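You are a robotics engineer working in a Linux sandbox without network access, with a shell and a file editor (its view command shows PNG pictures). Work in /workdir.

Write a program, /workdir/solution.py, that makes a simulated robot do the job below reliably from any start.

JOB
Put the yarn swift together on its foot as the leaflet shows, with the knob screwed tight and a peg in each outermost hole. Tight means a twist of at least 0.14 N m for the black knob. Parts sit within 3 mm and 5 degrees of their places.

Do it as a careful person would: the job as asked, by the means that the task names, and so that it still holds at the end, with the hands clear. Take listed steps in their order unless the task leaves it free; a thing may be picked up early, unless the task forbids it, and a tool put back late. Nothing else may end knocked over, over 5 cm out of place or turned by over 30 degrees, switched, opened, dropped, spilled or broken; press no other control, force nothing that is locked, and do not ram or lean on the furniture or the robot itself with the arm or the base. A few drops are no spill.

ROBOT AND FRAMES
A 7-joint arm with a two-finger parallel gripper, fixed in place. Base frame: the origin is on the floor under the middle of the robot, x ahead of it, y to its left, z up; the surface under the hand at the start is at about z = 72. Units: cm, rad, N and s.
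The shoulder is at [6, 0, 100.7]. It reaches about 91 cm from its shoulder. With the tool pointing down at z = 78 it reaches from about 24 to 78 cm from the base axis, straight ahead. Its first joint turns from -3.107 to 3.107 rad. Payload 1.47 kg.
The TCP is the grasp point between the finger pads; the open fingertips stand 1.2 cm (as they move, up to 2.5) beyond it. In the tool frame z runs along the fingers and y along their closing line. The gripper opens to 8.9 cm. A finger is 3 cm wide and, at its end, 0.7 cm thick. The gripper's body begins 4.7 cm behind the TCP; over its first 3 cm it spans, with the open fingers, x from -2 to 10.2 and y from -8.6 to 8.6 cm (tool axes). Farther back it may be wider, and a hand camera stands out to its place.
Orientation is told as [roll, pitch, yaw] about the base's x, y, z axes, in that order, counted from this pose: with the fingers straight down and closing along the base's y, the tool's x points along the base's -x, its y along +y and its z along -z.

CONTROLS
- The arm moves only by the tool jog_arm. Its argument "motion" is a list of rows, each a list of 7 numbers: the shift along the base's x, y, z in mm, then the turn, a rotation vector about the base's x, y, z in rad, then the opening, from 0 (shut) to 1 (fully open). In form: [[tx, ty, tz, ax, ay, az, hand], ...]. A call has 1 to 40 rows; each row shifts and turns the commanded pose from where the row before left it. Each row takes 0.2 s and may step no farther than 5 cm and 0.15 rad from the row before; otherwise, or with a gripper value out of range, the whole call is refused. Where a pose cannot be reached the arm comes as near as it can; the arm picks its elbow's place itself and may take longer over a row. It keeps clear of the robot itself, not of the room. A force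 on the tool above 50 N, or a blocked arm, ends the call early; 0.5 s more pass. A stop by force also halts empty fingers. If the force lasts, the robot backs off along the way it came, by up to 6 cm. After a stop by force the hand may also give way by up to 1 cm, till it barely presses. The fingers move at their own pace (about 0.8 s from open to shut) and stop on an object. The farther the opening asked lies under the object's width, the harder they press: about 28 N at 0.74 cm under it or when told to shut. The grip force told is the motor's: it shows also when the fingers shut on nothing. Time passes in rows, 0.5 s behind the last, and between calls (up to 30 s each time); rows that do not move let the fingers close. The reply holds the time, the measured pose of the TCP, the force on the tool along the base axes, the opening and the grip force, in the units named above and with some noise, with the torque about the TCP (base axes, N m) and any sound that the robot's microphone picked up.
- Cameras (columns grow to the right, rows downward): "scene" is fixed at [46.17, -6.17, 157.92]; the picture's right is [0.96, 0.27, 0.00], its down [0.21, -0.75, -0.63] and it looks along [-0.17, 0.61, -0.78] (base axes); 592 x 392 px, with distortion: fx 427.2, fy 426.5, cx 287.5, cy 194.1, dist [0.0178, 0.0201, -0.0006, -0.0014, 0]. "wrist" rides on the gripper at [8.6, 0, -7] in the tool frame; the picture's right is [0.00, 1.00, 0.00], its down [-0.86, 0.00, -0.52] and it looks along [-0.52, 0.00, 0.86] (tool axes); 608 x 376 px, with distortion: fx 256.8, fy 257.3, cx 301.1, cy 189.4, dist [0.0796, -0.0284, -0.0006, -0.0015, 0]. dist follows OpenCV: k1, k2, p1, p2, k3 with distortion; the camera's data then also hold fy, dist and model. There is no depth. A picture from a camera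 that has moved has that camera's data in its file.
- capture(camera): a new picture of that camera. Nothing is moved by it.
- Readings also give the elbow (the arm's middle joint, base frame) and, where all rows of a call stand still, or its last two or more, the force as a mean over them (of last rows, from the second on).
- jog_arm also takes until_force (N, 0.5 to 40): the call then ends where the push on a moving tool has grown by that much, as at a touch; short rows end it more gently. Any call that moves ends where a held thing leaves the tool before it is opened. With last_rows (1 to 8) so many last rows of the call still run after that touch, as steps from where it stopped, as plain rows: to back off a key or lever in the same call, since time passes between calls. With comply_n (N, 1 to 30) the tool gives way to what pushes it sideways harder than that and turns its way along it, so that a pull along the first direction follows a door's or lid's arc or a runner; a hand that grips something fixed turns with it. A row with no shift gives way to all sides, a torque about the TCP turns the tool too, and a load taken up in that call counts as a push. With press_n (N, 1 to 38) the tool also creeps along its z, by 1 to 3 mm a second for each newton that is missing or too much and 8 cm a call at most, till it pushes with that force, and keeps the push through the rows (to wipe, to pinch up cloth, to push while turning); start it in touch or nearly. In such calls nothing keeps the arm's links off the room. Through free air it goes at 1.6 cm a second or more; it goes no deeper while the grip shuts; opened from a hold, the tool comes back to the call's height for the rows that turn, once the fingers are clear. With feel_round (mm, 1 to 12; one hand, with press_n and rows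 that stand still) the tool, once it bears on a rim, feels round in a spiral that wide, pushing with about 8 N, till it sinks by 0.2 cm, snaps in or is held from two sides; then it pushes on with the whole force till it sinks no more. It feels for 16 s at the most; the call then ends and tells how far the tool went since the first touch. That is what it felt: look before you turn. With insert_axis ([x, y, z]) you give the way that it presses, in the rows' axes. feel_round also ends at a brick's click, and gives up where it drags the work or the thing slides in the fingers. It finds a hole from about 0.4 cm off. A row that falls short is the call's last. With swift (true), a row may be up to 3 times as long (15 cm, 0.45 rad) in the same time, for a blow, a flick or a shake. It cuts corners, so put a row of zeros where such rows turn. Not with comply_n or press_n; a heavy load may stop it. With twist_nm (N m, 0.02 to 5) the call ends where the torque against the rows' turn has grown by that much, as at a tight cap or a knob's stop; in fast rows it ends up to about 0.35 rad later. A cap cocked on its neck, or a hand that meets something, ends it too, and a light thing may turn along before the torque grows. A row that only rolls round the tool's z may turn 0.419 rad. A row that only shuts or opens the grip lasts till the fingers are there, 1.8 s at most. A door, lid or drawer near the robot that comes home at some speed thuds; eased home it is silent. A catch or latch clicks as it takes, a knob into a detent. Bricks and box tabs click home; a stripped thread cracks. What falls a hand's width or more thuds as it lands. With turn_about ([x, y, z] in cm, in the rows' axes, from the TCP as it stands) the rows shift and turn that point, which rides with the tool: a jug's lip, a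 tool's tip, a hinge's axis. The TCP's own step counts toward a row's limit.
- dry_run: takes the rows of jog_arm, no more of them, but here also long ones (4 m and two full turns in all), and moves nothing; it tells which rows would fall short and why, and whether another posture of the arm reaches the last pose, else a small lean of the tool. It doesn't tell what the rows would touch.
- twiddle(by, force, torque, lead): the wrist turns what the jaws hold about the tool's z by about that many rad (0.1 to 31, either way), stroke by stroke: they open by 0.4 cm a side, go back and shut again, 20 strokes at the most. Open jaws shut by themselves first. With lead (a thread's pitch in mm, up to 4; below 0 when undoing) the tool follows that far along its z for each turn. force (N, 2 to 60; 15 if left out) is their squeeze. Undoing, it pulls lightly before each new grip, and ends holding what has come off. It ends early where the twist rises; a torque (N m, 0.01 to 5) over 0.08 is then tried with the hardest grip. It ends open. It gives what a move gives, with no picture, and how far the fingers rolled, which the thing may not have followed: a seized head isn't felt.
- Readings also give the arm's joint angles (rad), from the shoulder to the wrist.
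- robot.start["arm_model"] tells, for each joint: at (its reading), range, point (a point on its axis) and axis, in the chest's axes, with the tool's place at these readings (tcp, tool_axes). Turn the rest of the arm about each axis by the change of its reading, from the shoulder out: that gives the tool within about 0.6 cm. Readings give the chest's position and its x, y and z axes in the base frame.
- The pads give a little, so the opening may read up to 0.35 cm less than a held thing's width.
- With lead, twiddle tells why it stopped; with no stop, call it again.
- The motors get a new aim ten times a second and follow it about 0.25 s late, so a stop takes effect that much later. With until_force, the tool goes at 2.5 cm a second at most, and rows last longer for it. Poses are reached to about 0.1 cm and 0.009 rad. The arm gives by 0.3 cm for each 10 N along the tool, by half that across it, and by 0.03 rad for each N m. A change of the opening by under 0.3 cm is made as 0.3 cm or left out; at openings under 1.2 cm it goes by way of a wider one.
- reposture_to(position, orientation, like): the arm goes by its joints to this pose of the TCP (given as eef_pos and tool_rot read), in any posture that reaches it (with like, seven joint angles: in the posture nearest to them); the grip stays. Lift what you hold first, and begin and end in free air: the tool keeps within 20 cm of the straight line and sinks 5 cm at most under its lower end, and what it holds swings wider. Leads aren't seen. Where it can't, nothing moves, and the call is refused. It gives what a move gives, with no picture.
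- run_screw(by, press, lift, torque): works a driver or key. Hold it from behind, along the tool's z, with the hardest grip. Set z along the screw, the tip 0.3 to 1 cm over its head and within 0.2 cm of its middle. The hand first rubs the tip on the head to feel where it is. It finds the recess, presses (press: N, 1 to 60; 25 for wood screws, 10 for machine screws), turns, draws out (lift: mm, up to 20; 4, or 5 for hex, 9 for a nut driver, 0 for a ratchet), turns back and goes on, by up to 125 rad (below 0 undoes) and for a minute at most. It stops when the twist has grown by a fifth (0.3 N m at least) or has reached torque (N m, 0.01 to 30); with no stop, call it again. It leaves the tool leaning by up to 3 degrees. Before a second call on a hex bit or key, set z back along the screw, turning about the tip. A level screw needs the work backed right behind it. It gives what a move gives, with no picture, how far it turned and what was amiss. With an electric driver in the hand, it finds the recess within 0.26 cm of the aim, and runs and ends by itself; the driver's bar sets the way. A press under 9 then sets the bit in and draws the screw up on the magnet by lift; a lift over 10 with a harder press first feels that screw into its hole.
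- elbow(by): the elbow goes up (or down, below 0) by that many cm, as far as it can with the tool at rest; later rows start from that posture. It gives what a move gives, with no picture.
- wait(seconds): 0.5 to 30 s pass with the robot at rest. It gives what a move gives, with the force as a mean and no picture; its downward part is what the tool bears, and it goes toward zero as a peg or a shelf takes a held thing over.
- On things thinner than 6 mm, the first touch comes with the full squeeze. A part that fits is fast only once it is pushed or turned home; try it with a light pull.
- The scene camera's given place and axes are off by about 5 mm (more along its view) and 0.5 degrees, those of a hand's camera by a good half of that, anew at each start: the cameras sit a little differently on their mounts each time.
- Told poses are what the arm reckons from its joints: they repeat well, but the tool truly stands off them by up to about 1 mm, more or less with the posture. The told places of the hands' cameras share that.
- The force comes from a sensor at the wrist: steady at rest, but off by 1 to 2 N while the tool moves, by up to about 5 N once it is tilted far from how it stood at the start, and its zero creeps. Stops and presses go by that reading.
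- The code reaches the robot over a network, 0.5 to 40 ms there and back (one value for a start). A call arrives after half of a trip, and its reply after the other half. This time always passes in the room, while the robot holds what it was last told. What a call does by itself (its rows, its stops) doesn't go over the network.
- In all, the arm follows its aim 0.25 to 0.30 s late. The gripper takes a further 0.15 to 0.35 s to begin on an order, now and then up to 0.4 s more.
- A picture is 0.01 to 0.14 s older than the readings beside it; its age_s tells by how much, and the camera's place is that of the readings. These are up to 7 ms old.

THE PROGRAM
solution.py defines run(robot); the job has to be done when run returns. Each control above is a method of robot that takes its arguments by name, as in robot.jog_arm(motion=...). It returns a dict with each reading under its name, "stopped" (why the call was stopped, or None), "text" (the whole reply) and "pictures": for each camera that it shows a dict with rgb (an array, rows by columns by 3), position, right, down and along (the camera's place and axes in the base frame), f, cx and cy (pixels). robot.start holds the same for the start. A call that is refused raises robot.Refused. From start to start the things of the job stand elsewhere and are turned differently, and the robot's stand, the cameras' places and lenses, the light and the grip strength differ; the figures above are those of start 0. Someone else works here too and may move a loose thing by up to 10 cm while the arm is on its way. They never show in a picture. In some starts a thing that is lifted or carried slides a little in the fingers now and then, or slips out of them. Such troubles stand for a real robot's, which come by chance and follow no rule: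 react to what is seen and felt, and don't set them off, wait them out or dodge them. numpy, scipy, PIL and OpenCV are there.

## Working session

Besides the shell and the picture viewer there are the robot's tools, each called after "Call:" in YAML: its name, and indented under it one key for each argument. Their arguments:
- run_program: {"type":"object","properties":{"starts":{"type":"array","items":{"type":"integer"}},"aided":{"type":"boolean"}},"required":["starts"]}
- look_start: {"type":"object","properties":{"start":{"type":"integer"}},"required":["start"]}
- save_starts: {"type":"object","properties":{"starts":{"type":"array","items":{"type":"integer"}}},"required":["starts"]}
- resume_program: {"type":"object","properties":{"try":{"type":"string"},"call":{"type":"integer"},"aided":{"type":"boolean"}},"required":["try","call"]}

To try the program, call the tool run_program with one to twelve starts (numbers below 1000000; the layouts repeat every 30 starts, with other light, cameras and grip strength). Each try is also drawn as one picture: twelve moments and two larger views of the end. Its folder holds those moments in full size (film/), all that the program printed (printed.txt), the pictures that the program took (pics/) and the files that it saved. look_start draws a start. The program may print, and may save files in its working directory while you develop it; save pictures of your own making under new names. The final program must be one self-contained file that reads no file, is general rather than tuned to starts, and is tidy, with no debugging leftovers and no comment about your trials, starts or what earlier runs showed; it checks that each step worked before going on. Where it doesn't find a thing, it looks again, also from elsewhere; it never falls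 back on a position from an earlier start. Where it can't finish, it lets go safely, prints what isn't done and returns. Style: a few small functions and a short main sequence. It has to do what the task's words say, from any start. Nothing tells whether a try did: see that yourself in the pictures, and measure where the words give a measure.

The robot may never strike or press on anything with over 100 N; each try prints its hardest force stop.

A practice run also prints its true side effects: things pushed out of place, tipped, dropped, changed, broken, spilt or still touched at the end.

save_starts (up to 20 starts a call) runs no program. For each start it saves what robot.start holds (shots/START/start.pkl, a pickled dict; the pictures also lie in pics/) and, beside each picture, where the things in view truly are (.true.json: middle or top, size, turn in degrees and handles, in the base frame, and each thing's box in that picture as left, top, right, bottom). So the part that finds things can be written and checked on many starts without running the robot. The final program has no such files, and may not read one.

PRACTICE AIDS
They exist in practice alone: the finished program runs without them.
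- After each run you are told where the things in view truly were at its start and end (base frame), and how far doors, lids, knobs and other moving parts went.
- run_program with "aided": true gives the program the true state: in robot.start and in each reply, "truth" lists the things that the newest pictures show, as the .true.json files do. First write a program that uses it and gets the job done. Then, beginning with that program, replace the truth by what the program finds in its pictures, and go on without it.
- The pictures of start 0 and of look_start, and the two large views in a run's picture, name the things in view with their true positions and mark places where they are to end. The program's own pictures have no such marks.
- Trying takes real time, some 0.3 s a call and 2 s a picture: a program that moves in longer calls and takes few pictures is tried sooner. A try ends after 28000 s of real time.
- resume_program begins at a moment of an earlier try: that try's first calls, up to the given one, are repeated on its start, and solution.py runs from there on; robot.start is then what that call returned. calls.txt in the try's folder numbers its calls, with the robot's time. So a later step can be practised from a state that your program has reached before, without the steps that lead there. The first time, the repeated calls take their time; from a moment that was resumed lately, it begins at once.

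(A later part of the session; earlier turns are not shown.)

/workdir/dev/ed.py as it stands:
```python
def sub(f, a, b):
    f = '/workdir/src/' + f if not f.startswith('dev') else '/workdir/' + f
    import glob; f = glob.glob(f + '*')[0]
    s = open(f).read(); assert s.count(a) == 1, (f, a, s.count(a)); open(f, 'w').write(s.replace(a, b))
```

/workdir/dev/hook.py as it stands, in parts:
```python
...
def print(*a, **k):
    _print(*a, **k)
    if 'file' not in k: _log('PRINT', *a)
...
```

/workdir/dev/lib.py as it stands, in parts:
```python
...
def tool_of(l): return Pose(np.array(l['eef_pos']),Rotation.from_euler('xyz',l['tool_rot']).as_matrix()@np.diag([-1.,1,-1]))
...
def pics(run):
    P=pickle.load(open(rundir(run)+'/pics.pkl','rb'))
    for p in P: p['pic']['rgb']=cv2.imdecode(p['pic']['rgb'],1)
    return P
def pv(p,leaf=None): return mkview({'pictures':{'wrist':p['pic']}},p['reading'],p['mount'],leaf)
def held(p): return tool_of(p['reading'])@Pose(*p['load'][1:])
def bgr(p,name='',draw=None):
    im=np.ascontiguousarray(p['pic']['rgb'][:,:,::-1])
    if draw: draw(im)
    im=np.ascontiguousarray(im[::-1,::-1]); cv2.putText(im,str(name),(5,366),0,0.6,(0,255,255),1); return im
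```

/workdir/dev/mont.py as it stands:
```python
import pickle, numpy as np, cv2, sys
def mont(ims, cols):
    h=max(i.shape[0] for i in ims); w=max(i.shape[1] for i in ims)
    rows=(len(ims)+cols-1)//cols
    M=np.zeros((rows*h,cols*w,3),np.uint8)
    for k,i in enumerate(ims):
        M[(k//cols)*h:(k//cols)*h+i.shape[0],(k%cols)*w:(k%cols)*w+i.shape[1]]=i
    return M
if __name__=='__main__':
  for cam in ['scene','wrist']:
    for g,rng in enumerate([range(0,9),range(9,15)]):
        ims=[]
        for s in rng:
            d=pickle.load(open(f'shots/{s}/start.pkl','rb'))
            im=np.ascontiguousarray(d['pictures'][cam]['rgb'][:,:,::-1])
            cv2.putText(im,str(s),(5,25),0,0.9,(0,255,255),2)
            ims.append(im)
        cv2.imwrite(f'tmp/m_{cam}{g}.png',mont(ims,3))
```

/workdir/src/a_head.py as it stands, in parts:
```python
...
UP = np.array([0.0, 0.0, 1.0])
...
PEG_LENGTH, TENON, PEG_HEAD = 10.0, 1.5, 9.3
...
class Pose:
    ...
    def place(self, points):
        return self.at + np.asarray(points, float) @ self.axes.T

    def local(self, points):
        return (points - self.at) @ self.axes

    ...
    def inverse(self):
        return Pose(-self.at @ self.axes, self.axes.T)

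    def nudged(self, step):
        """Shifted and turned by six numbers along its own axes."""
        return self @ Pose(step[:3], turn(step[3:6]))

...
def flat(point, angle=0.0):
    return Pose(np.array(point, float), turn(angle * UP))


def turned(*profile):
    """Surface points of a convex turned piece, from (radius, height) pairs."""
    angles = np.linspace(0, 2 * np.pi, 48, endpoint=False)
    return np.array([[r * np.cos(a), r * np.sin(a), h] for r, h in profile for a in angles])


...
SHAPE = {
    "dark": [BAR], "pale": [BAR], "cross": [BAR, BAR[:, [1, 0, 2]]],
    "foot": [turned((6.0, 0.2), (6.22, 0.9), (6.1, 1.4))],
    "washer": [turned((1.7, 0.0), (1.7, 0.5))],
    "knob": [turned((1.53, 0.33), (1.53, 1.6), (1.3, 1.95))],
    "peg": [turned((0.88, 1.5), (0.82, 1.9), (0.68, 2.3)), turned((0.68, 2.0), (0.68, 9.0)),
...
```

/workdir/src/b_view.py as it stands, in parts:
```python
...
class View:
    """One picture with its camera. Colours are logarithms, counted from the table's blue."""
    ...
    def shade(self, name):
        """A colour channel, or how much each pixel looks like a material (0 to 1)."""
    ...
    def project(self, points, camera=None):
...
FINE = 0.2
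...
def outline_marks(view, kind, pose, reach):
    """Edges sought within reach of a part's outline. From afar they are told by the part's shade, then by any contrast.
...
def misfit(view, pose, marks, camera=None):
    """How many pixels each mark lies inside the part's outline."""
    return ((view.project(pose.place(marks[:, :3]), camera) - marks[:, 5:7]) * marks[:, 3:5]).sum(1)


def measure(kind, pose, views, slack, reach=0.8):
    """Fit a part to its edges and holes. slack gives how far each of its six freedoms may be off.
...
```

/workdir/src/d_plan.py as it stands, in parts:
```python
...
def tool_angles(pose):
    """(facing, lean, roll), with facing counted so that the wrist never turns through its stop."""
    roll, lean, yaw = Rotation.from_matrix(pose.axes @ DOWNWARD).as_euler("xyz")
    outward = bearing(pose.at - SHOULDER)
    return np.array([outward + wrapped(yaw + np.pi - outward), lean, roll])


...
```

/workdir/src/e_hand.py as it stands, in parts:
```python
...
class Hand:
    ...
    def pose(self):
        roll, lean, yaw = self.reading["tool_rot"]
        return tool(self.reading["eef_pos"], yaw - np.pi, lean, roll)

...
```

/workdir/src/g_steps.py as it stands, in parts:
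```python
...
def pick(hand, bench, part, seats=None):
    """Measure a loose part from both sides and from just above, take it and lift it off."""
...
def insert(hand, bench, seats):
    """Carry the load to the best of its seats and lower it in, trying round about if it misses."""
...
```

```bash
cd /workdir && ls runs | tr '\n' ' ' | cut -c1-3000; echo; sed -n '/STATE peg/,$p' runs/035_start2/log.txt | head -90 | cut -c1-200
```

```text
002_start1 003_start6 004_start6 005_start6 006_start0 006_start14 006_start3 007_start1 007_start12 007_start13 007_start4 007_start5 007_start8 007_start9 008_start9 009_start9 010_start9 011_start9 012_start9 013_start9 014_start9 015_start9 016_start9 017_start9 018_start9 019_start9 020_start9 021_start9 022_start9 023_start9 024_start9 025_start0 025_start1 025_start10 025_start11 025_start12 025_start2 025_start3 025_start4 025_start5 025_start6 025_start7 025_start8 026_start0 027_start11 028_start0 029_start0 030_start0 031_start0 032_start0 033_start0 033_start1 033_start10 033_start11 033_start12 033_start13 033_start2 033_start3 033_start6 033_start8 034_start0 035_start10 035_start11 035_start14 035_start2 035_start34 035_start35 035_start37 035_start39 036_start0 

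STATE peg 187
pick peg
  [189] pic 43 [60.61, 44.82, 92.55] [0.0, 0.199, 2.967]
  [191] pic 44 [58.06, 31.02, 92.59] [0.0, 0.199, 2.967]
    measure peg [59.57 37.89 72.5 ] ang 0.0 tilt 0.0 moved [0.04 0.01 0.  ] share 0.81 views 2 | err [-0.03 -0.01  0.  ] truetilt 0
  [193] pic 45 [59.46, 37.78, 87.12] [0.0, 0.201, -2.442]
    measure peg [59.59 37.9  72.5 ] ang 0.0 tilt 0.0 moved [0.01 0.01 0.  ] share 0.88 views 1 | err [-0.01  0.    0.  ] truetilt 0
  [194] jog_arm t=547.7 [59.49, 37.84, 82.6] F [0.3, 0.2, 0.1] w 2.76    
insert
  [198] pic 46 [37.76, 47.65, 93.15] [0.003, 0.201, -1.875]
    measure peg [37.82 47.76 83.04] ang -107.5 tilt 0.5 moved [-0.    0.03 -0.  ] share 0.92 views 1 | err [-0.02  0.08  0.04] truetilt 0
    measure peg [37.82 47.76 83.04] ang -107.5 tilt 0.5 moved [-0.    0.03 -0.  ] share 0.92 views 1 | err [-0.02  0.08  0.04] truetilt 0
  [203] jog_arm t=563.2 [37.87, 47.66, 91.72] F [0.1, 0.3, 0.7] w 1.68 stopped in row 16: TOUCH   
  [204] pic 47 [37.87, 47.66, 91.72] [-0.005, 0.197, -1.876]
    measure peg [37.84 47.73 81.6 ] ang -107.4 tilt 0.3 moved [ 0.01 -0.02  0.  ] share 0.91 views 1 | err [-0.05  0.06  0.  ] truetilt 0
    gauge [ 0.    0.   -0.01] lean 0.2
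  [207] pic 48 [31.25, 61.36, 92.11] [-0.003, 0.208, -1.875]
    measure peg [31.26 61.51 81.99] ang -107.4 tilt 0.7 moved [-0.02 -0.02 -0.  ] share 0.98 views 1 | err [-0.03 -0.05 -0.01] truetilt 0
    measure peg [31.26 61.51 81.99] ang -107.4 tilt 0.7 moved [-0.02 -0.02 -0.  ] share 0.98 views 1 | err [-0.03 -0.05 -0.01] truetilt 0
    measure cross [37.83 47.73 77.7 ] ang 112.6 tilt 0.0 moved [ 0.1  -0.02  0.  ] share 0.78 views 1 | err [-0.07  0.03  0.  ] truetilt 0
    sight_hole [31.63 62.7  78.  ] shift [0.03 0.02 0.  ]
  [212] pic 49 [31.7, 62.74, 89.99] [0.0, 0.197, -1.875]
      peg at [0.07 0.07 1.87] face -40 arms [[77.7, 79.5], [77.7, 79.5]] pegs [(84.9, 0)]
  [213] jog_arm t=576.6 [31.67, 62.65, 89.07] F [0.3, 0.6, 0.1] w 1.68    
  [214] pic 50 [31.67, 62.65, 89.07] [0.0, 0.197, -1.875]
      peg at [ 0.04 -0.02  0.95] face -40 arms [[77.7, 79.5], [77.7, 79.5]] pegs [(84.0, 0)]
    sag_between 0.04
  [215] jog_arm t=578.8 [31.71, 62.68, 88.76] F [0.1, 0.4, 0.1] w 1.68    
  [216] pic 51 [31.71, 62.68, 88.76] [0.0, 0.197, -1.875]
      peg at [0.08 0.01 0.64] face -40 arms [[77.7, 79.5], [77.7, 79.5]] pegs [(83.6, 0)]
    sag_between 0.05
  [217] jog_arm t=581.5 [31.73, 62.69, 88.32] F [0.2, 0.5, 0.0] w 1.72    
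    drop_in True
    let_go peg [31.73 62.73 78.2 ] F [0.2, 0.5, 0.0]
survey peg
  [221] pic 52 [20.07, 57.87, 105.93] [-0.003, -0.001, -0.716]
  [223] pic 53 [36.75, 51.28, 106.06] [-0.002, 0.12, -2.288]
  [225] pic 54 [49.36, 33.61, 105.93] [0.004, -0.002, 2.419]
    find_cross [113.]
    measure foot [37.72 47.71 72.  ] ang 0.0 tilt 0.0 moved [-0.01 -0.04  0.  ] share 0.58 views 3 
    measure cross [37.79 47.72 77.7 ] ang 112.5 tilt 0.0 moved [0.08 0.01 0.  ] share 0.80 views 3 | err [-0.11  0.02  0.  ] truetilt 0
    measure peg [31.63 62.7  78.05] ang -107.5 tilt 0.3 moved [0.05 0.03 0.05] share 0.96 views 3 | err [-0.05  0.02  0.05] truetilt 0
    is_seated True
    sight peg [60.07 43.24 72.5 ]  [-0.03  0.04  0.  ] ; [62.49 40.3  72.5 ]  [-0.01  0.    0.  ] ; [57.13 40.84 72.5 ]  [-0.07  0.04  0.  ] ;
pick peg
  [227] pic 55 [52.66, 46.2, 92.65] [-0.004, 0.0, -2.44]
  [229] pic 56 [61.6, 35.5, 92.6] [0.007, 0.004, -2.44]
    measure peg [57.18 40.86 72.5 ] ang 0.0 tilt 0.0 moved [0.05 0.02 0.  ] share 0.97 views 2 | err [-0.02  0.06  0.  ] truetilt 0
  [231] pic 57 [57.16, 40.83, 87.13] [-0.006, 0.0, -2.445]
    measure peg [57.19 40.85 72.5 ] ang 0.0 tilt 0.0 moved [ 0.01 -0.01  0.  ] share 0.74 views 1 | err [-0.01  0.05  0.  ] truetilt 0
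  [232] jog_arm t=614.1 [57.15, 40.86, 82.62] F [0.2, 0.3, 0.4] w 2.84    
insert
  [236] pic 58 [37.79, 47.74, 93.2] [-0.002, -0.003, -2.398]
    measure peg [37.85 47.8  83.07] ang -137.4 tilt 0.7 moved [ 0.06  0.03 -0.  ] share 0.77 views 1 | err [-0.    0.07 -0.03] truetilt 0
    measure peg [37.85 47.8  83.07] ang -137.4 tilt 0.7 moved [ 0.06  0.03 -0.  ] share 0.77 views 1 | err [-0.    0.07 -0.03] truetilt 0
  [241] jog_arm t=629.3 [37.84, 47.74, 91.73] F [0.5, 0.5, 0.5] w 1.68 stopped in row 16: TOUCH   
  [242] pic 59 [37.84, 47.74, 91.73] [-0.002, -0.017, -2.398]
    measure peg [37.79 47.71 81.6 ] ang -137.4 tilt 0.2 moved [-0.01  0.01 -0.  ] share 0.81 views 1 | err [-0.    0.02 -0.  ] truetilt 1
    gauge [ 0.05  0.04 -0.  ] lean -0.02
  [245] pic 60 [43.13, 32.0, 92.1] [-0.002, -0.017, -2.398]
    measure peg [43.08 31.89 81.97] ang -137.4 tilt 0.9 moved [-0.   -0.08  0.  ] share 0.93 views 1 | err [-0.    0.07 -0.03] truetilt 1
    measure peg [43.08 31.89 81.97] ang -137.4 tilt 0.9 moved [-0.   -0.08  0.  ] share 0.93 views 1 | err [-0.    0.07 -0.03] truetilt 1
    measure cross [37.81 47.75 77.7 ] ang 112.5 tilt 0.0 moved [0.08 0.01 0.  ] share 0.82 views 1 | err [-0.09  0.05  0.  ] truetilt 0
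    sight_hole [44.05 32.75 78.  ] shift [ 0.02 -0.04  0.  ]
  [250] pic 61 [43.94, 32.58, 90.03] [-0.01, 0.004, -2.398]
      peg at [-0.06 -0.07  1.9 ] face 110 arms [[77.7, 79.5], [77.7, 79.5]] pegs [(83.0, 0), (84.9, 0)]
  [251] jog_arm t=642.7 [43.96, 32.61, 89.08] F [0.6, 0.0, 0.0] w 1.68    
  [252] pic 62 [43.96, 32.61, 89.08] [-0.01, 0.004, -2.398]
      peg at [-0.04 -0.04  0.95] face 110 arms [[77.7, 79.5], [77.7, 79.5]] pegs [(83.0, 0), (84.0, 0)]
    sag_between 0.05
  [253] jog_arm t=645.2 [43.98, 32.6, 88.78] F [0.3, 0.2, 0.1] w 1.68    
  [254] pic 63 [43.98, 32.6, 88.78] [-0.01, 0.004, -2.398]
      peg at [-0.02 -0.05  0.65] face 110 arms [[77.7, 79.5], [77.7, 79.5]] pegs [(83.0, 0), (83.7, 0)]
    sag_between 0.06
  [255] jog_arm t=647.9 [43.99, 32.61, 88.45] F [0.4, 0.4, 0.0] w 1.68    
    drop_in True
    let_go peg [44.04 32.71 78.32] F [0.4, 0.4, 0.0]
survey peg
  [259] pic 64 [19.96, 57.88, 105.96] [-0.002, -0.004, -0.721]
  [261] pic 65 [36.77, 51.22, 106.04] [0.002, 0.119, -2.287]
  [263] pic 66 [49.39, 33.7, 105.94] [-0.002, -0.002, 2.422]
    find_cross [112.]
    measure foot [37.75 47.71 72.  ] ang 0.0 tilt 0.0 moved [ 0.02 -0.04  0.  ] share 0.60 views 3 
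    measure cross [37.8  47.72 77.7 ] ang 112.5 tilt 0.0 moved [0.05 0.01 0.  ] share 0.78 views 3 | err [-0.1   0.02  0.  ] truetilt 0
    measure peg [31.71 62.71 78.09] ang -107.5 tilt 0.7 moved [0.09 0.02 0.09] share 0.94 views 3 | err [-0.04 -0.08  0.09] truetilt 0
    is_seated True
    measure peg [43.98 32.71 78.08] ang -137.5 tilt 0.3 moved [-0.01 -0.04  0.08] share 0.97 views 3 | err [-0.03 -0.02  0.08] truetilt 0
    is_seated True
    sight peg [60.08 43.26 72.5 ]  [-0.02  0.06  0.  ] ; [62.49 40.3  72.5 ]  [-0.01  0.    0.  ] ;
pick peg
```

```bash
cd /workdir/dev && cat > /workdir/tmp/c1.py <<'E'
import sys; sys.path.insert(0,'/workdir/dev')
from lib import *
P=pics('runs/035_start2')
ims=[]
for k in (48,49,60,61):
    p=P[k]; v=pv(p); pose=held(p); c=v.project(pose.place([0,0,5.0])).astype(int); x0,y0=c[0]-50,max(c[1]-80,0)
    im=p['pic']['rgb'][y0:y0+180,x0:x0+100,::-1]; im=cv2.resize((255*(im/255.)**0.7).astype(np.uint8),None,fx=4,fy=4,interpolation=cv2.INTER_CUBIC)
    ims.append(np.ascontiguousarray(im[::-1,::-1]))
cv2.imwrite('/workdir/tmp/a.png',np.hstack(ims))
cv2.imwrite('/workdir/tmp/b.png',cv2.resize(bgr(P[49]),None,fx=2,fy=2))
E
python /workdir/tmp/c1.py
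```

```text
Traceback (most recent call last):
  File "/workdir/tmp/c1.py", line 3, in <module>
    P=pics('runs/035_start2')
  File "/workdir/dev/lib.py", line 14, in pics
    P=pickle.load(open(rundir(run)+'/pics.pkl','rb'))
                  ~~~~^^^^^^^^^^^^^^^^^^^^^^^^^^^^^^
FileNotFoundError: [Errno 2] No such file or directory: 'runs/035_start2/pics.pkl'
```

View /workdir/tmp/a.png

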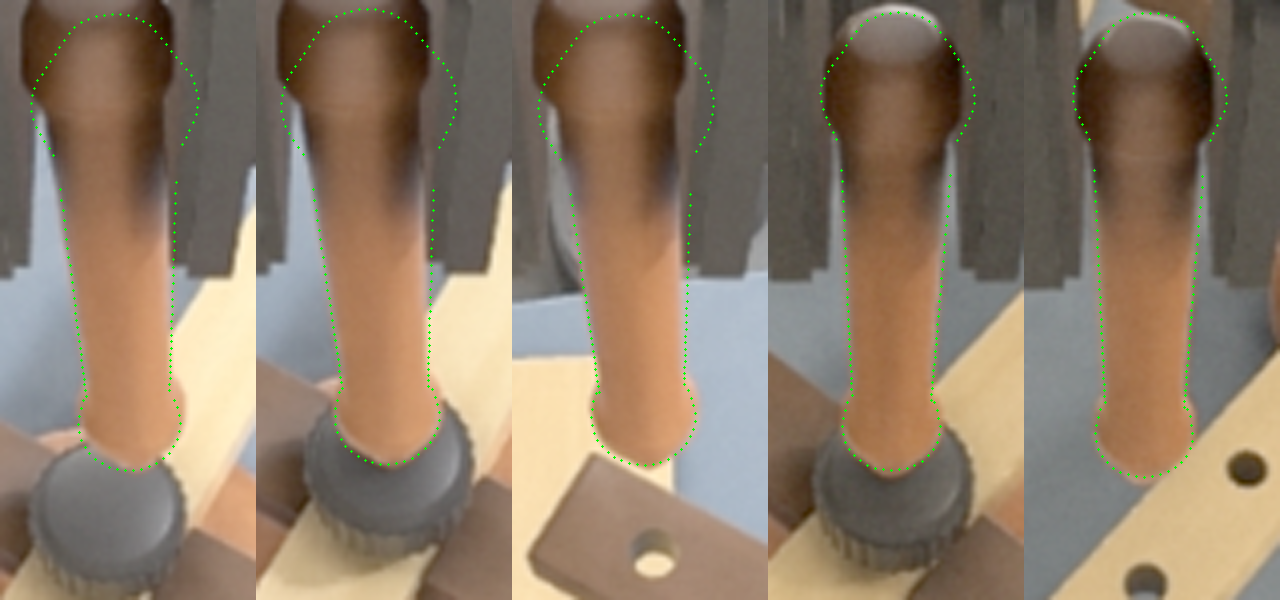

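View /workdir/tmp/b.png

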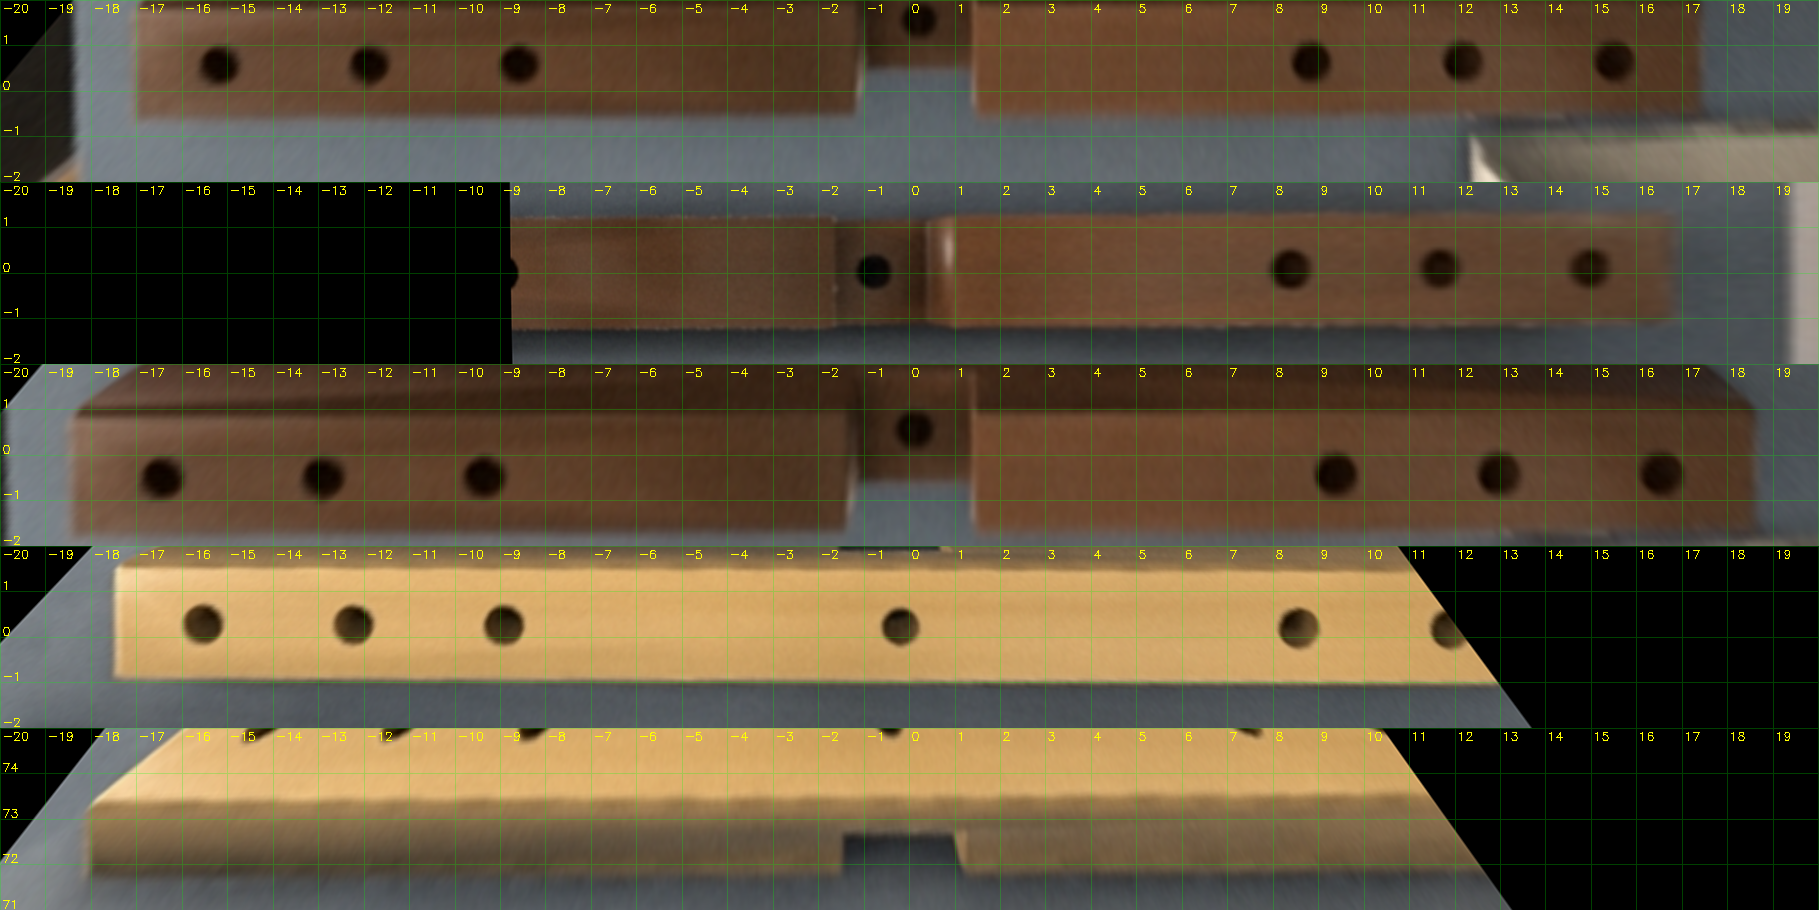

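```bash
cd /workdir && python tmp/c1.py
```

```text
(no output)
```

View /workdir/tmp/a.png

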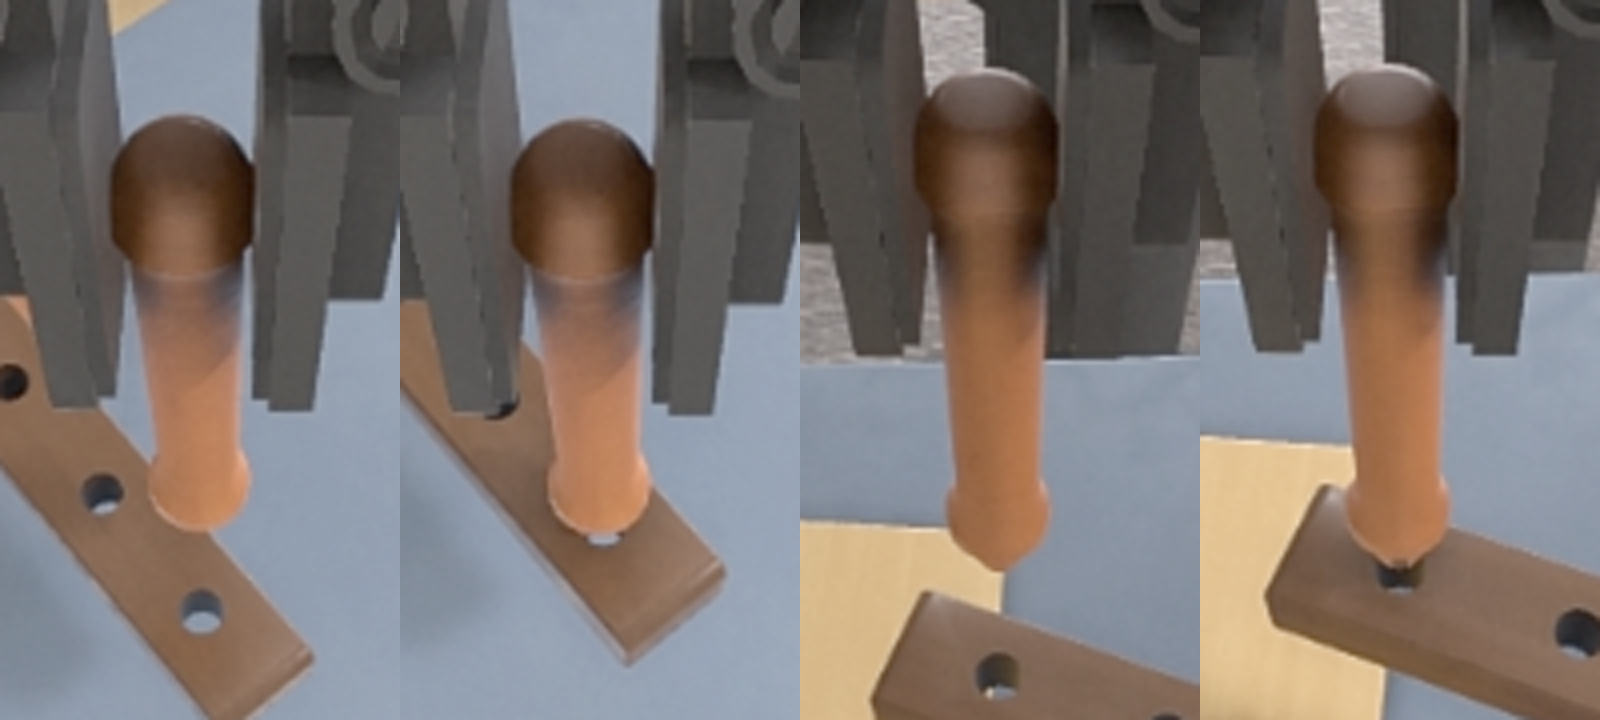

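View /workdir/tmp/b.png

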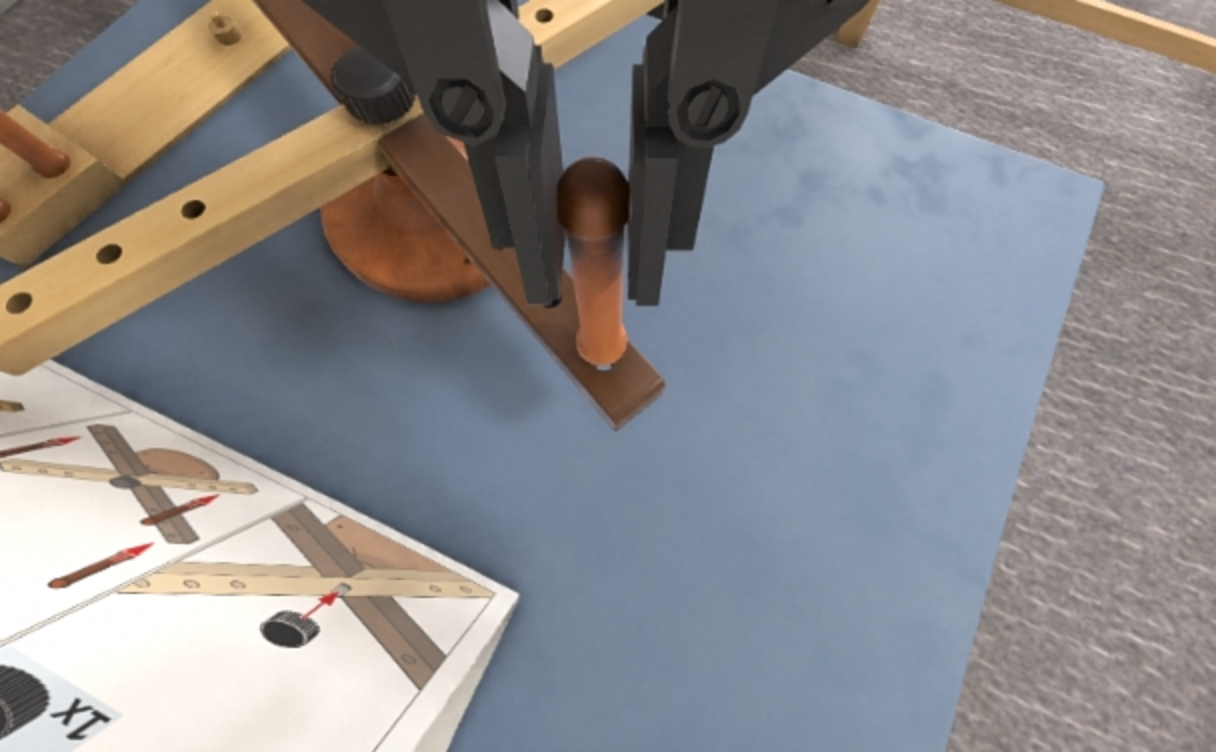

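```bash
cd /workdir
cat > dev/mkhold.py <<'E'
# collect in-hand peg pictures into data/holds.pkl
from lib import *
import os
H=[]
for run in sorted(glob.glob('/workdir/runs/03[35]_*')):
    P=pickle.load(open(run+'/pics.pkl','rb')); cur=[]
    for k,p in enumerate(P):
        if p['load'] and p['load'][0]=='peg': cur.append((k,p))
        elif cur: H.append((run.split('/')[-1],cur,P[cur[0][0]-3:cur[0][0]])); cur=[]
pickle.dump(H,open('/workdir/data/holds.pkl','wb')); print(len(H),sum(len(h[1]) for h in H))
E
python dev/mkhold.py
cat > tmp/c2.py <<'E'
import sys; sys.path.insert(0,'/workdir/dev')
from lib import *
H=pickle.load(open('/workdir/data/holds.pkl','rb'))
rows=[[],[],[]]
for run,cur,pre in H[::6][:12]:
    k,p=cur[0]; p['pic']['rgb']=cv2.imdecode(p['pic']['rgb'],1); v=pv(p); pose=held(p); c=v.project(pose.place([0,0,6.3])).astype(int); x0,y0=c[0]-26,max(c[1]-70,0)
    def cr(im): return np.ascontiguousarray(cv2.resize(im[y0:y0+140,x0:x0+52],None,fx=3,fy=3,interpolation=cv2.INTER_CUBIC)[::-1,::-1])
    rows[0].append(cr((255*(p['pic']['rgb'][:,:,::-1]/255.)**0.7).astype(np.uint8)))
    for r,(n,s) in zip(rows[1:],(('red',255),('warm',150))): r.append(cr(cv2.applyColorMap(np.clip(v.shade(n)*s,0,255).astype(np.uint8),cv2.COLORMAP_TURBO)))
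cv2.imwrite('/workdir/tmp/a.png',np.vstack([np.hstack(r) for r in rows]))
E
python tmp/c2.py
```

```text
66 458
```

View /workdir/tmp/a.png

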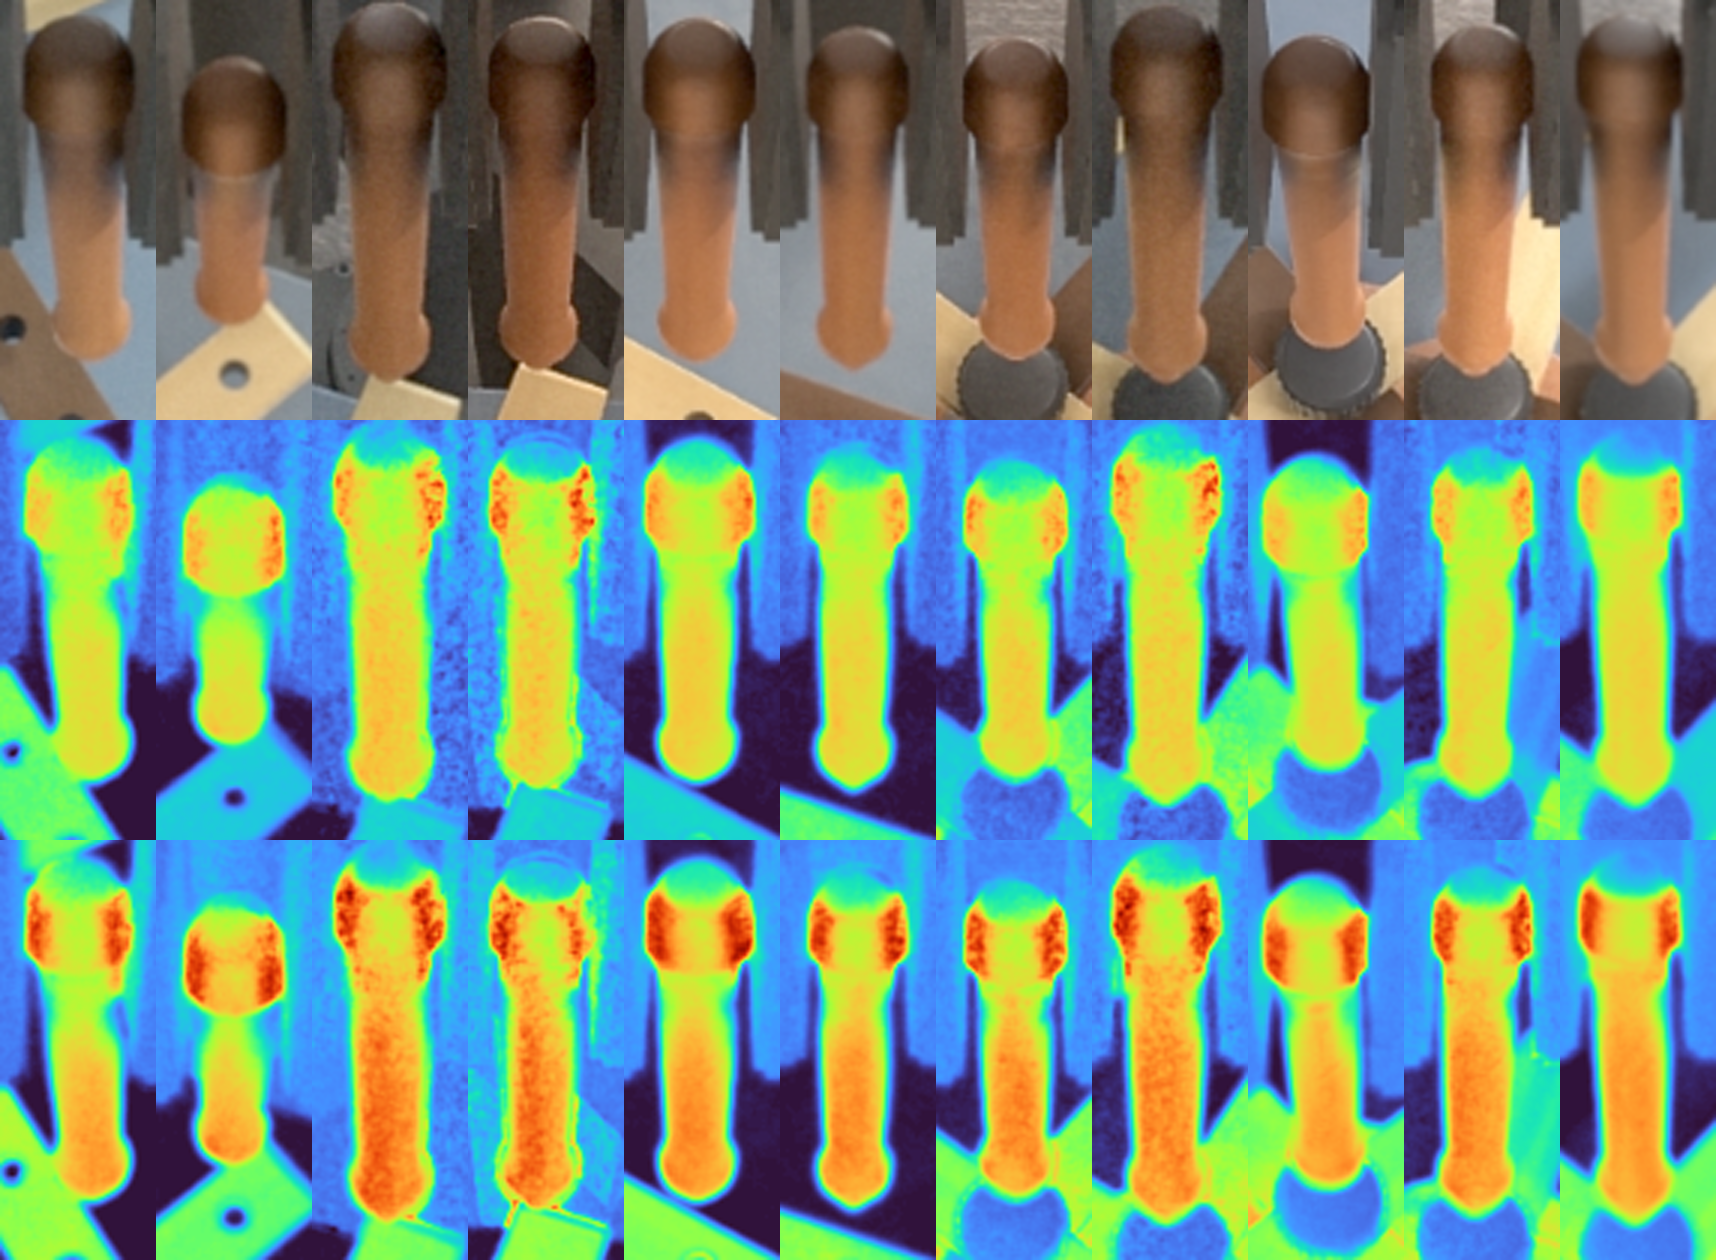

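```bash
cd /workdir/dev && python - <<'E'
from ed import sub
sub('b_','''    scale, guess = np.r_[slack, 0.7], np.zeros(7)
    for search in (reach, reach, max(reach / 2, FINE), 0.15, 0.12):
        near = pose.nudged(guess * scale)
''','''    scale, guess = np.r_[slack, 0.7], np.zeros(7)
    pivot = flat(PEG_HEAD * UP * (kind == "peg"))

    def moved(x):
        return (pose @ pivot).nudged(x * scale) @ pivot.inverse()

    for search in (reach, reach, max(reach / 2, FINE), 0.15, 0.12):
        near = moved(guess)
''')
sub('b_','''            moved = pose.nudged(x * scale)
            return np.concatenate([misfit(view, moved, m) + x[6] * scale[6] for view, m in zip(views, marks)])''',
'''            return np.concatenate([misfit(view, moved(x), m) + x[6] * scale[6] for view, m in zip(views, marks)])''')
sub('b_','''    return pose.nudged(guess * scale), agreeing''','''    return moved(guess), agreeing''')
E
cat > prof.py <<'E'
from lib import *
import lib
H=pickle.load(open('/workdir/data/holds.pkl','rb'))
def bare(p):
    q=dict(p['pic']); q['rgb']=cv2.imdecode(q['rgb'],1); return View(q,p['mount'])
D=[]
for run,cur,pre in H:
    k,p=cur[0]
    if run.startswith('035') or True: D.append((run,k,p,bare(p),held(p)))
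def shape(q):
    return [turned((.22,0),(.43,.28),(.43,1.5)),turned((q[0],1.5),(q[1],q[2]),(q[3],q[4])),turned((q[3],2.0),(q[5],8.5)),
            turned((q[6],q[7]),(q[8],8.9),(q[9],9.3),(q[10],9.6),(q[11],9.85),(q[12],10.0))]
q=np.array([.86,.82,1.9,.66,2.3,.66,.68,8.5,.84,.86,.78,.58,.35])
def sd(v,pose,px,sh):
    out=[]
    for piece in sh:
        h=cv2.convexHull(v.project(pose.place(piece)).astype(np.float32))[:,0].astype(float)
        e=np.roll(h,-1,0)-h; L=np.linalg.norm(e,axis=1); ok=L>1e-3; n=(e[:,::-1]*[1,-1])[ok]/L[ok,None]
        out.append((px@n.T-(h[ok]*n).sum(1)).max(1))
    return np.min(out,0)
if __name__=='__main__':
  for it in range(4):
    lib.SHAPE['peg']=shape(q); M=[]
    for run,k,p,v,g in D:
        pose,share=measure('peg',g,[v],[.06,.06,.02,.03,.03,0],.35)
        d=g.local(pose.place([[0,0,PEG_HEAD],[0,0,0]]))-[[0,0,PEG_HEAD],[0,0,0]]
        m=outline_marks(v,'peg',pose,.12); m=m[np.isfinite(m[:,5])]
        if it==3: print(run,k,round(share,2),d[0],d[1],round(tool_angles(tool_of(p['reading']))[1],2))
        if abs(d).max()<.2: M.append((v,pose,m[:,5:7],d))
    q0=q.copy()
    f=lambda q:np.r_[np.concatenate([sd(v,pose,px,shape(q)) for v,pose,px,d in M]),10*(q-q0)]
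    q=least_squares(f,q,loss='cauchy',f_scale=.4,diff_step=None,x_scale=.02,max_nfev=8,jac=lambda q:np.array([(f(q+.01*e)-f(q-.01*e))/.02 for e in np.eye(len(q))]).T).x
    print(it,len(M),np.round(q,3).tolist(),np.median(abs(f(q))),np.mean([m[3] for m in M],0),np.std([m[3] for m in M],0))
E
cd /workdir && time python dev/prof.py
```

```text
0 57 [0.872, 0.88, 1.781, 0.676, 2.296, 0.653, 0.636, 8.511, 0.795, 0.811, 0.777, 0.597, 0.35] 0.2326504765926245 [[ 0.   -0.01  0.  ]
 [-0.03  0.    0.  ]] [[0.02 0.03 0.  ]
 [0.07 0.08 0.  ]]
1 57 [0.878, 0.892, 1.792, 0.682, 2.296, 0.648, 0.598, 8.523, 0.789, 0.799, 0.772, 0.61, 0.35] 0.1925467196015802 [[ 0.   -0.01  0.  ]
 [-0.03  0.01  0.  ]] [[0.03 0.03 0.  ]
 [0.07 0.08 0.  ]]
2 57 [0.882, 0.896, 1.802, 0.685, 2.296, 0.647, 0.603, 8.526, 0.787, 0.797, 0.769, 0.62, 0.35] 0.1830802954509494 [[ 0.   -0.02  0.  ]
 [-0.03  0.01  0.  ]] [[0.03 0.03 0.  ]
 [0.07 0.08 0.  ]]
033_start0 40 0.91 [ 0.05 -0.02  0.01] [ 0.01 -0.51  0.02] 0.1
033_start0 51 0.91 [ 0.02 -0.03  0.  ] [-0.03  0.04  0.  ] -0.0
033_start0 62 0.96 [-0.04 -0.02 -0.01] [ 0.05 -0.01 -0.  ] 0.0
033_start0 73 0.98 [ 0.02 -0.03  0.  ] [ 0.05 -0.05  0.  ] 0.1
033_start1 52 0.97 [-0.01 -0.04  0.  ] [-0.05  0.18  0.  ] 0.6
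033_start1 63 0.93 [ 0.01 -0.04  0.  ] [-0.02  0.07  0.  ] 0.0
033_start1 74 0.97 [-0.01 -0.04 -0.  ] [-0.02 -0.05 -0.  ] 0.3
033_start1 85 0.89 [-0.01 -0.05 -0.  ] [ 0.04 -0.   -0.  ] 0.4
033_start10 47 0.8 [ 0.02 -0.06  0.  ] [ 0.08 -0.44  0.01] 0.1
033_start10 57 0.9 [ 0.03 -0.06  0.  ] [ 0.03 -0.01  0.  ] 0.0
033_start10 68 0.91 [ 0.02 -0.08  0.  ] [ 0.08 -0.38  0.01] 0.2
033_start11 47 0.86 [ 0.02 -0.04  0.  ] [ 0.12 -0.16  0.  ] 0.2
033_start11 67 0.94 [ 0.03 -0.05  0.  ] [-0.03 -0.07  0.  ] 0.0
033_start12 45 0.95 [ 0.06 -0.03  0.  ] [ 0.03 -0.12  0.  ] 0.3
033_start12 56 0.76 [ 0.03 -0.05  0.  ] [0.14 0.36 0.01] -0.0
033_start12 67 0.96 [ 0.04 -0.06  0.01] [0.05 0.02 0.01] 0.0
033_start12 78 0.94 [ 0.01 -0.05  0.  ] [ 0.07 -0.09  0.  ] 0.2
033_start13 46 0.91 [0.03 0.02 0.  ] [-0.   -0.05  0.  ] 0.1
033_start13 57 0.88 [0.02 0.04 0.  ] [0.07 0.01 0.  ] 0.0
033_start13 68 0.84 [0.03 0.01 0.  ] [0.06 0.06 0.  ] 0.01
033_start13 79 0.87 [0.03 0.03 0.  ] [ 0.08 -0.06  0.  ] -0.0
033_start2 40 0.98 [0.03 0.03 0.  ] [0.01 0.07 0.  ] 0.2
033_start2 51 0.89 [0.05 0.01 0.01] [ 0.1  -0.01  0.01] 0.0
033_start2 62 0.78 [0.01 0.02 0.  ] [0.04 0.6  0.02] 0.2
033_start3 40 0.99 [ 0.01 -0.    0.  ] [0.03 0.05 0.  ] 0.11
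033_start3 51 0.91 [0.04 0.   0.01] [-0.01 -0.04  0.01] -0.0
033_start3 62 0.98 [ 0.02 -0.01  0.  ] [ 0.   -0.07  0.  ] 0.1
033_start3 72 0.86 [-0.01 -0.02 -0.  ] [-0.02 -0.04 -0.  ] 0.29
033_start6 40 0.84 [ 0.01 -0.02  0.  ] [0.06 0.34 0.01] 0.2
033_start6 51 0.86 [-0.01 -0.03 -0.  ] [-0.07 -0.06 -0.  ] 0.0
033_start6 62 0.97 [ 0.02 -0.04  0.  ] [-0.04  0.04  0.  ] 0.0
033_start6 73 0.88 [ 0.04 -0.03  0.01] [0.1  0.52 0.02] -0.01
033_start8 40 0.96 [-0.02 -0.01 -0.  ] [-0.02  0.04 -0.  ] 0.1
033_start8 51 0.91 [0.01 0.05 0.  ] [-0.07 -0.1   0.  ] 0.0
033_start8 62 0.89 [ 0.02 -0.01  0.  ] [0.03 0.11 0.  ] 0.1
033_start8 73 0.88 [0.01 0.02 0.  ] [0.07 0.04 0.  ] 0.3
035_start10 46 0.91 [-0.03 -0.08 -0.  ] [-0.11 -0.16 -0.  ] 0.1
035_start10 63 0.91 [ 0.01 -0.07  0.  ] [ 0.01 -0.05  0.  ] -0.0
035_start10 75 0.92 [-0.03 -0.06 -0.  ] [-0.09  0.03 -0.  ] 0.2
035_start10 125 0.82 [-0.01 -0.07 -0.  ] [-0.06 -0.07 -0.  ] 0.3
035_start11 40 0.83 [-0.03 -0.01 -0.  ] [-0.08  0.03 -0.  ] 0.21
035_start11 52 0.92 [-0.01 -0.01 -0.  ] [-0.07  0.04 -0.  ] 0.0
035_start11 64 0.95 [ 0.01 -0.01  0.  ] [-0.05  0.01  0.  ] 0.0
035_start11 76 0.88 [-0.    0.03 -0.  ] [ 0.    0.06 -0.  ] 0.0
035_start14 52 0.87 [-0.05 -0.07 -0.01] [-0.2  -0.13 -0.  ] 0.1
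035_start14 64 0.92 [ 0.02 -0.06  0.  ] [ 0.04 -0.02  0.  ] 0.1
035_start14 81 0.86 [-0.06 -0.03 -0.  ] [-0.11  0.02 -0.  ] 0.6
035_start14 93 0.93 [-0.01 -0.03 -0.  ] [-0.06  0.13  0.  ] 0.3
035_start2 46 0.99 [-0.01  0.   -0.  ] [-0.06 -0.03 -0.  ] 0.2
035_start2 58 0.9 [ 0.04 -0.01  0.  ] [-0.04  0.02  0.01] -0.0
035_start2 70 1.0 [-0.02  0.03 -0.  ] [-0.07  0.15 -0.  ] 0.2
035_start2 82 0.95 [-0.01  0.01 -0.  ] [-0.07 -0.07  0.  ] 0.3
035_start34 53 0.98 [-0.06 -0.01 -0.01] [-0.16  0.02 -0.01] 0.1
035_start34 65 0.91 [-0.02 -0.03 -0.  ] [-0.09  0.04 -0.  ] -0.0
035_start34 77 0.98 [-0.02 -0.03 -0.  ] [-0.15  0.11 -0.  ] 0.0
035_start34 89 0.93 [ 0.   -0.02  0.  ] [-0.04  0.1   0.  ] 0.2
035_start35 53 0.91 [-0.03  0.01 -0.  ] [-0.04  0.16 -0.  ] 0.4
035_start35 65 0.74 [ 0.02 -0.02  0.  ] [ 0.23 -0.55  0.02] 0.0
035_start37 40 0.88 [0.01 0.02 0.  ] [-0.12  0.03  0.  ] -0.01
035_start37 57 0.91 [0.01 0.03 0.  ] [-0.04  0.13  0.  ] -0.0
035_start37 69 0.91 [-0.02  0.03 -0.  ] [-0.12  0.14 -0.  ] 0.0
035_start37 81 0.89 [0.01 0.05 0.  ] [-0.1   0.01  0.  ] 0.0
035_start39 41 0.91 [ 0.01 -0.03  0.  ] [-0.05  0.08  0.  ] -0.0
035_start39 53 0.89 [ 0.03 -0.03  0.  ] [-0.03 -0.12  0.  ] -0.0
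035_start39 65 0.95 [-0.04 -0.02 -0.01] [-0.12 -0.13 -0.  ] -0.0
035_start39 87 0.92 [ 0.02 -0.03  0.  ] [-0.02  0.    0.  ] 0.0
3 58 [0.885, 0.897, 1.808, 0.686, 2.296, 0.646, 0.593, 8.527, 0.786, 0.797, 0.767, 0.627, 0.35] 0.18119004145972895 [[ 0.   -0.02  0.  ]
 [-0.03  0.01  0.  ]] [[0.03 0.03 0.  ]
 [0.07 0.08 0.  ]]
real	1m15.006s
user	1m15.902s
sys	0m0.629s
```

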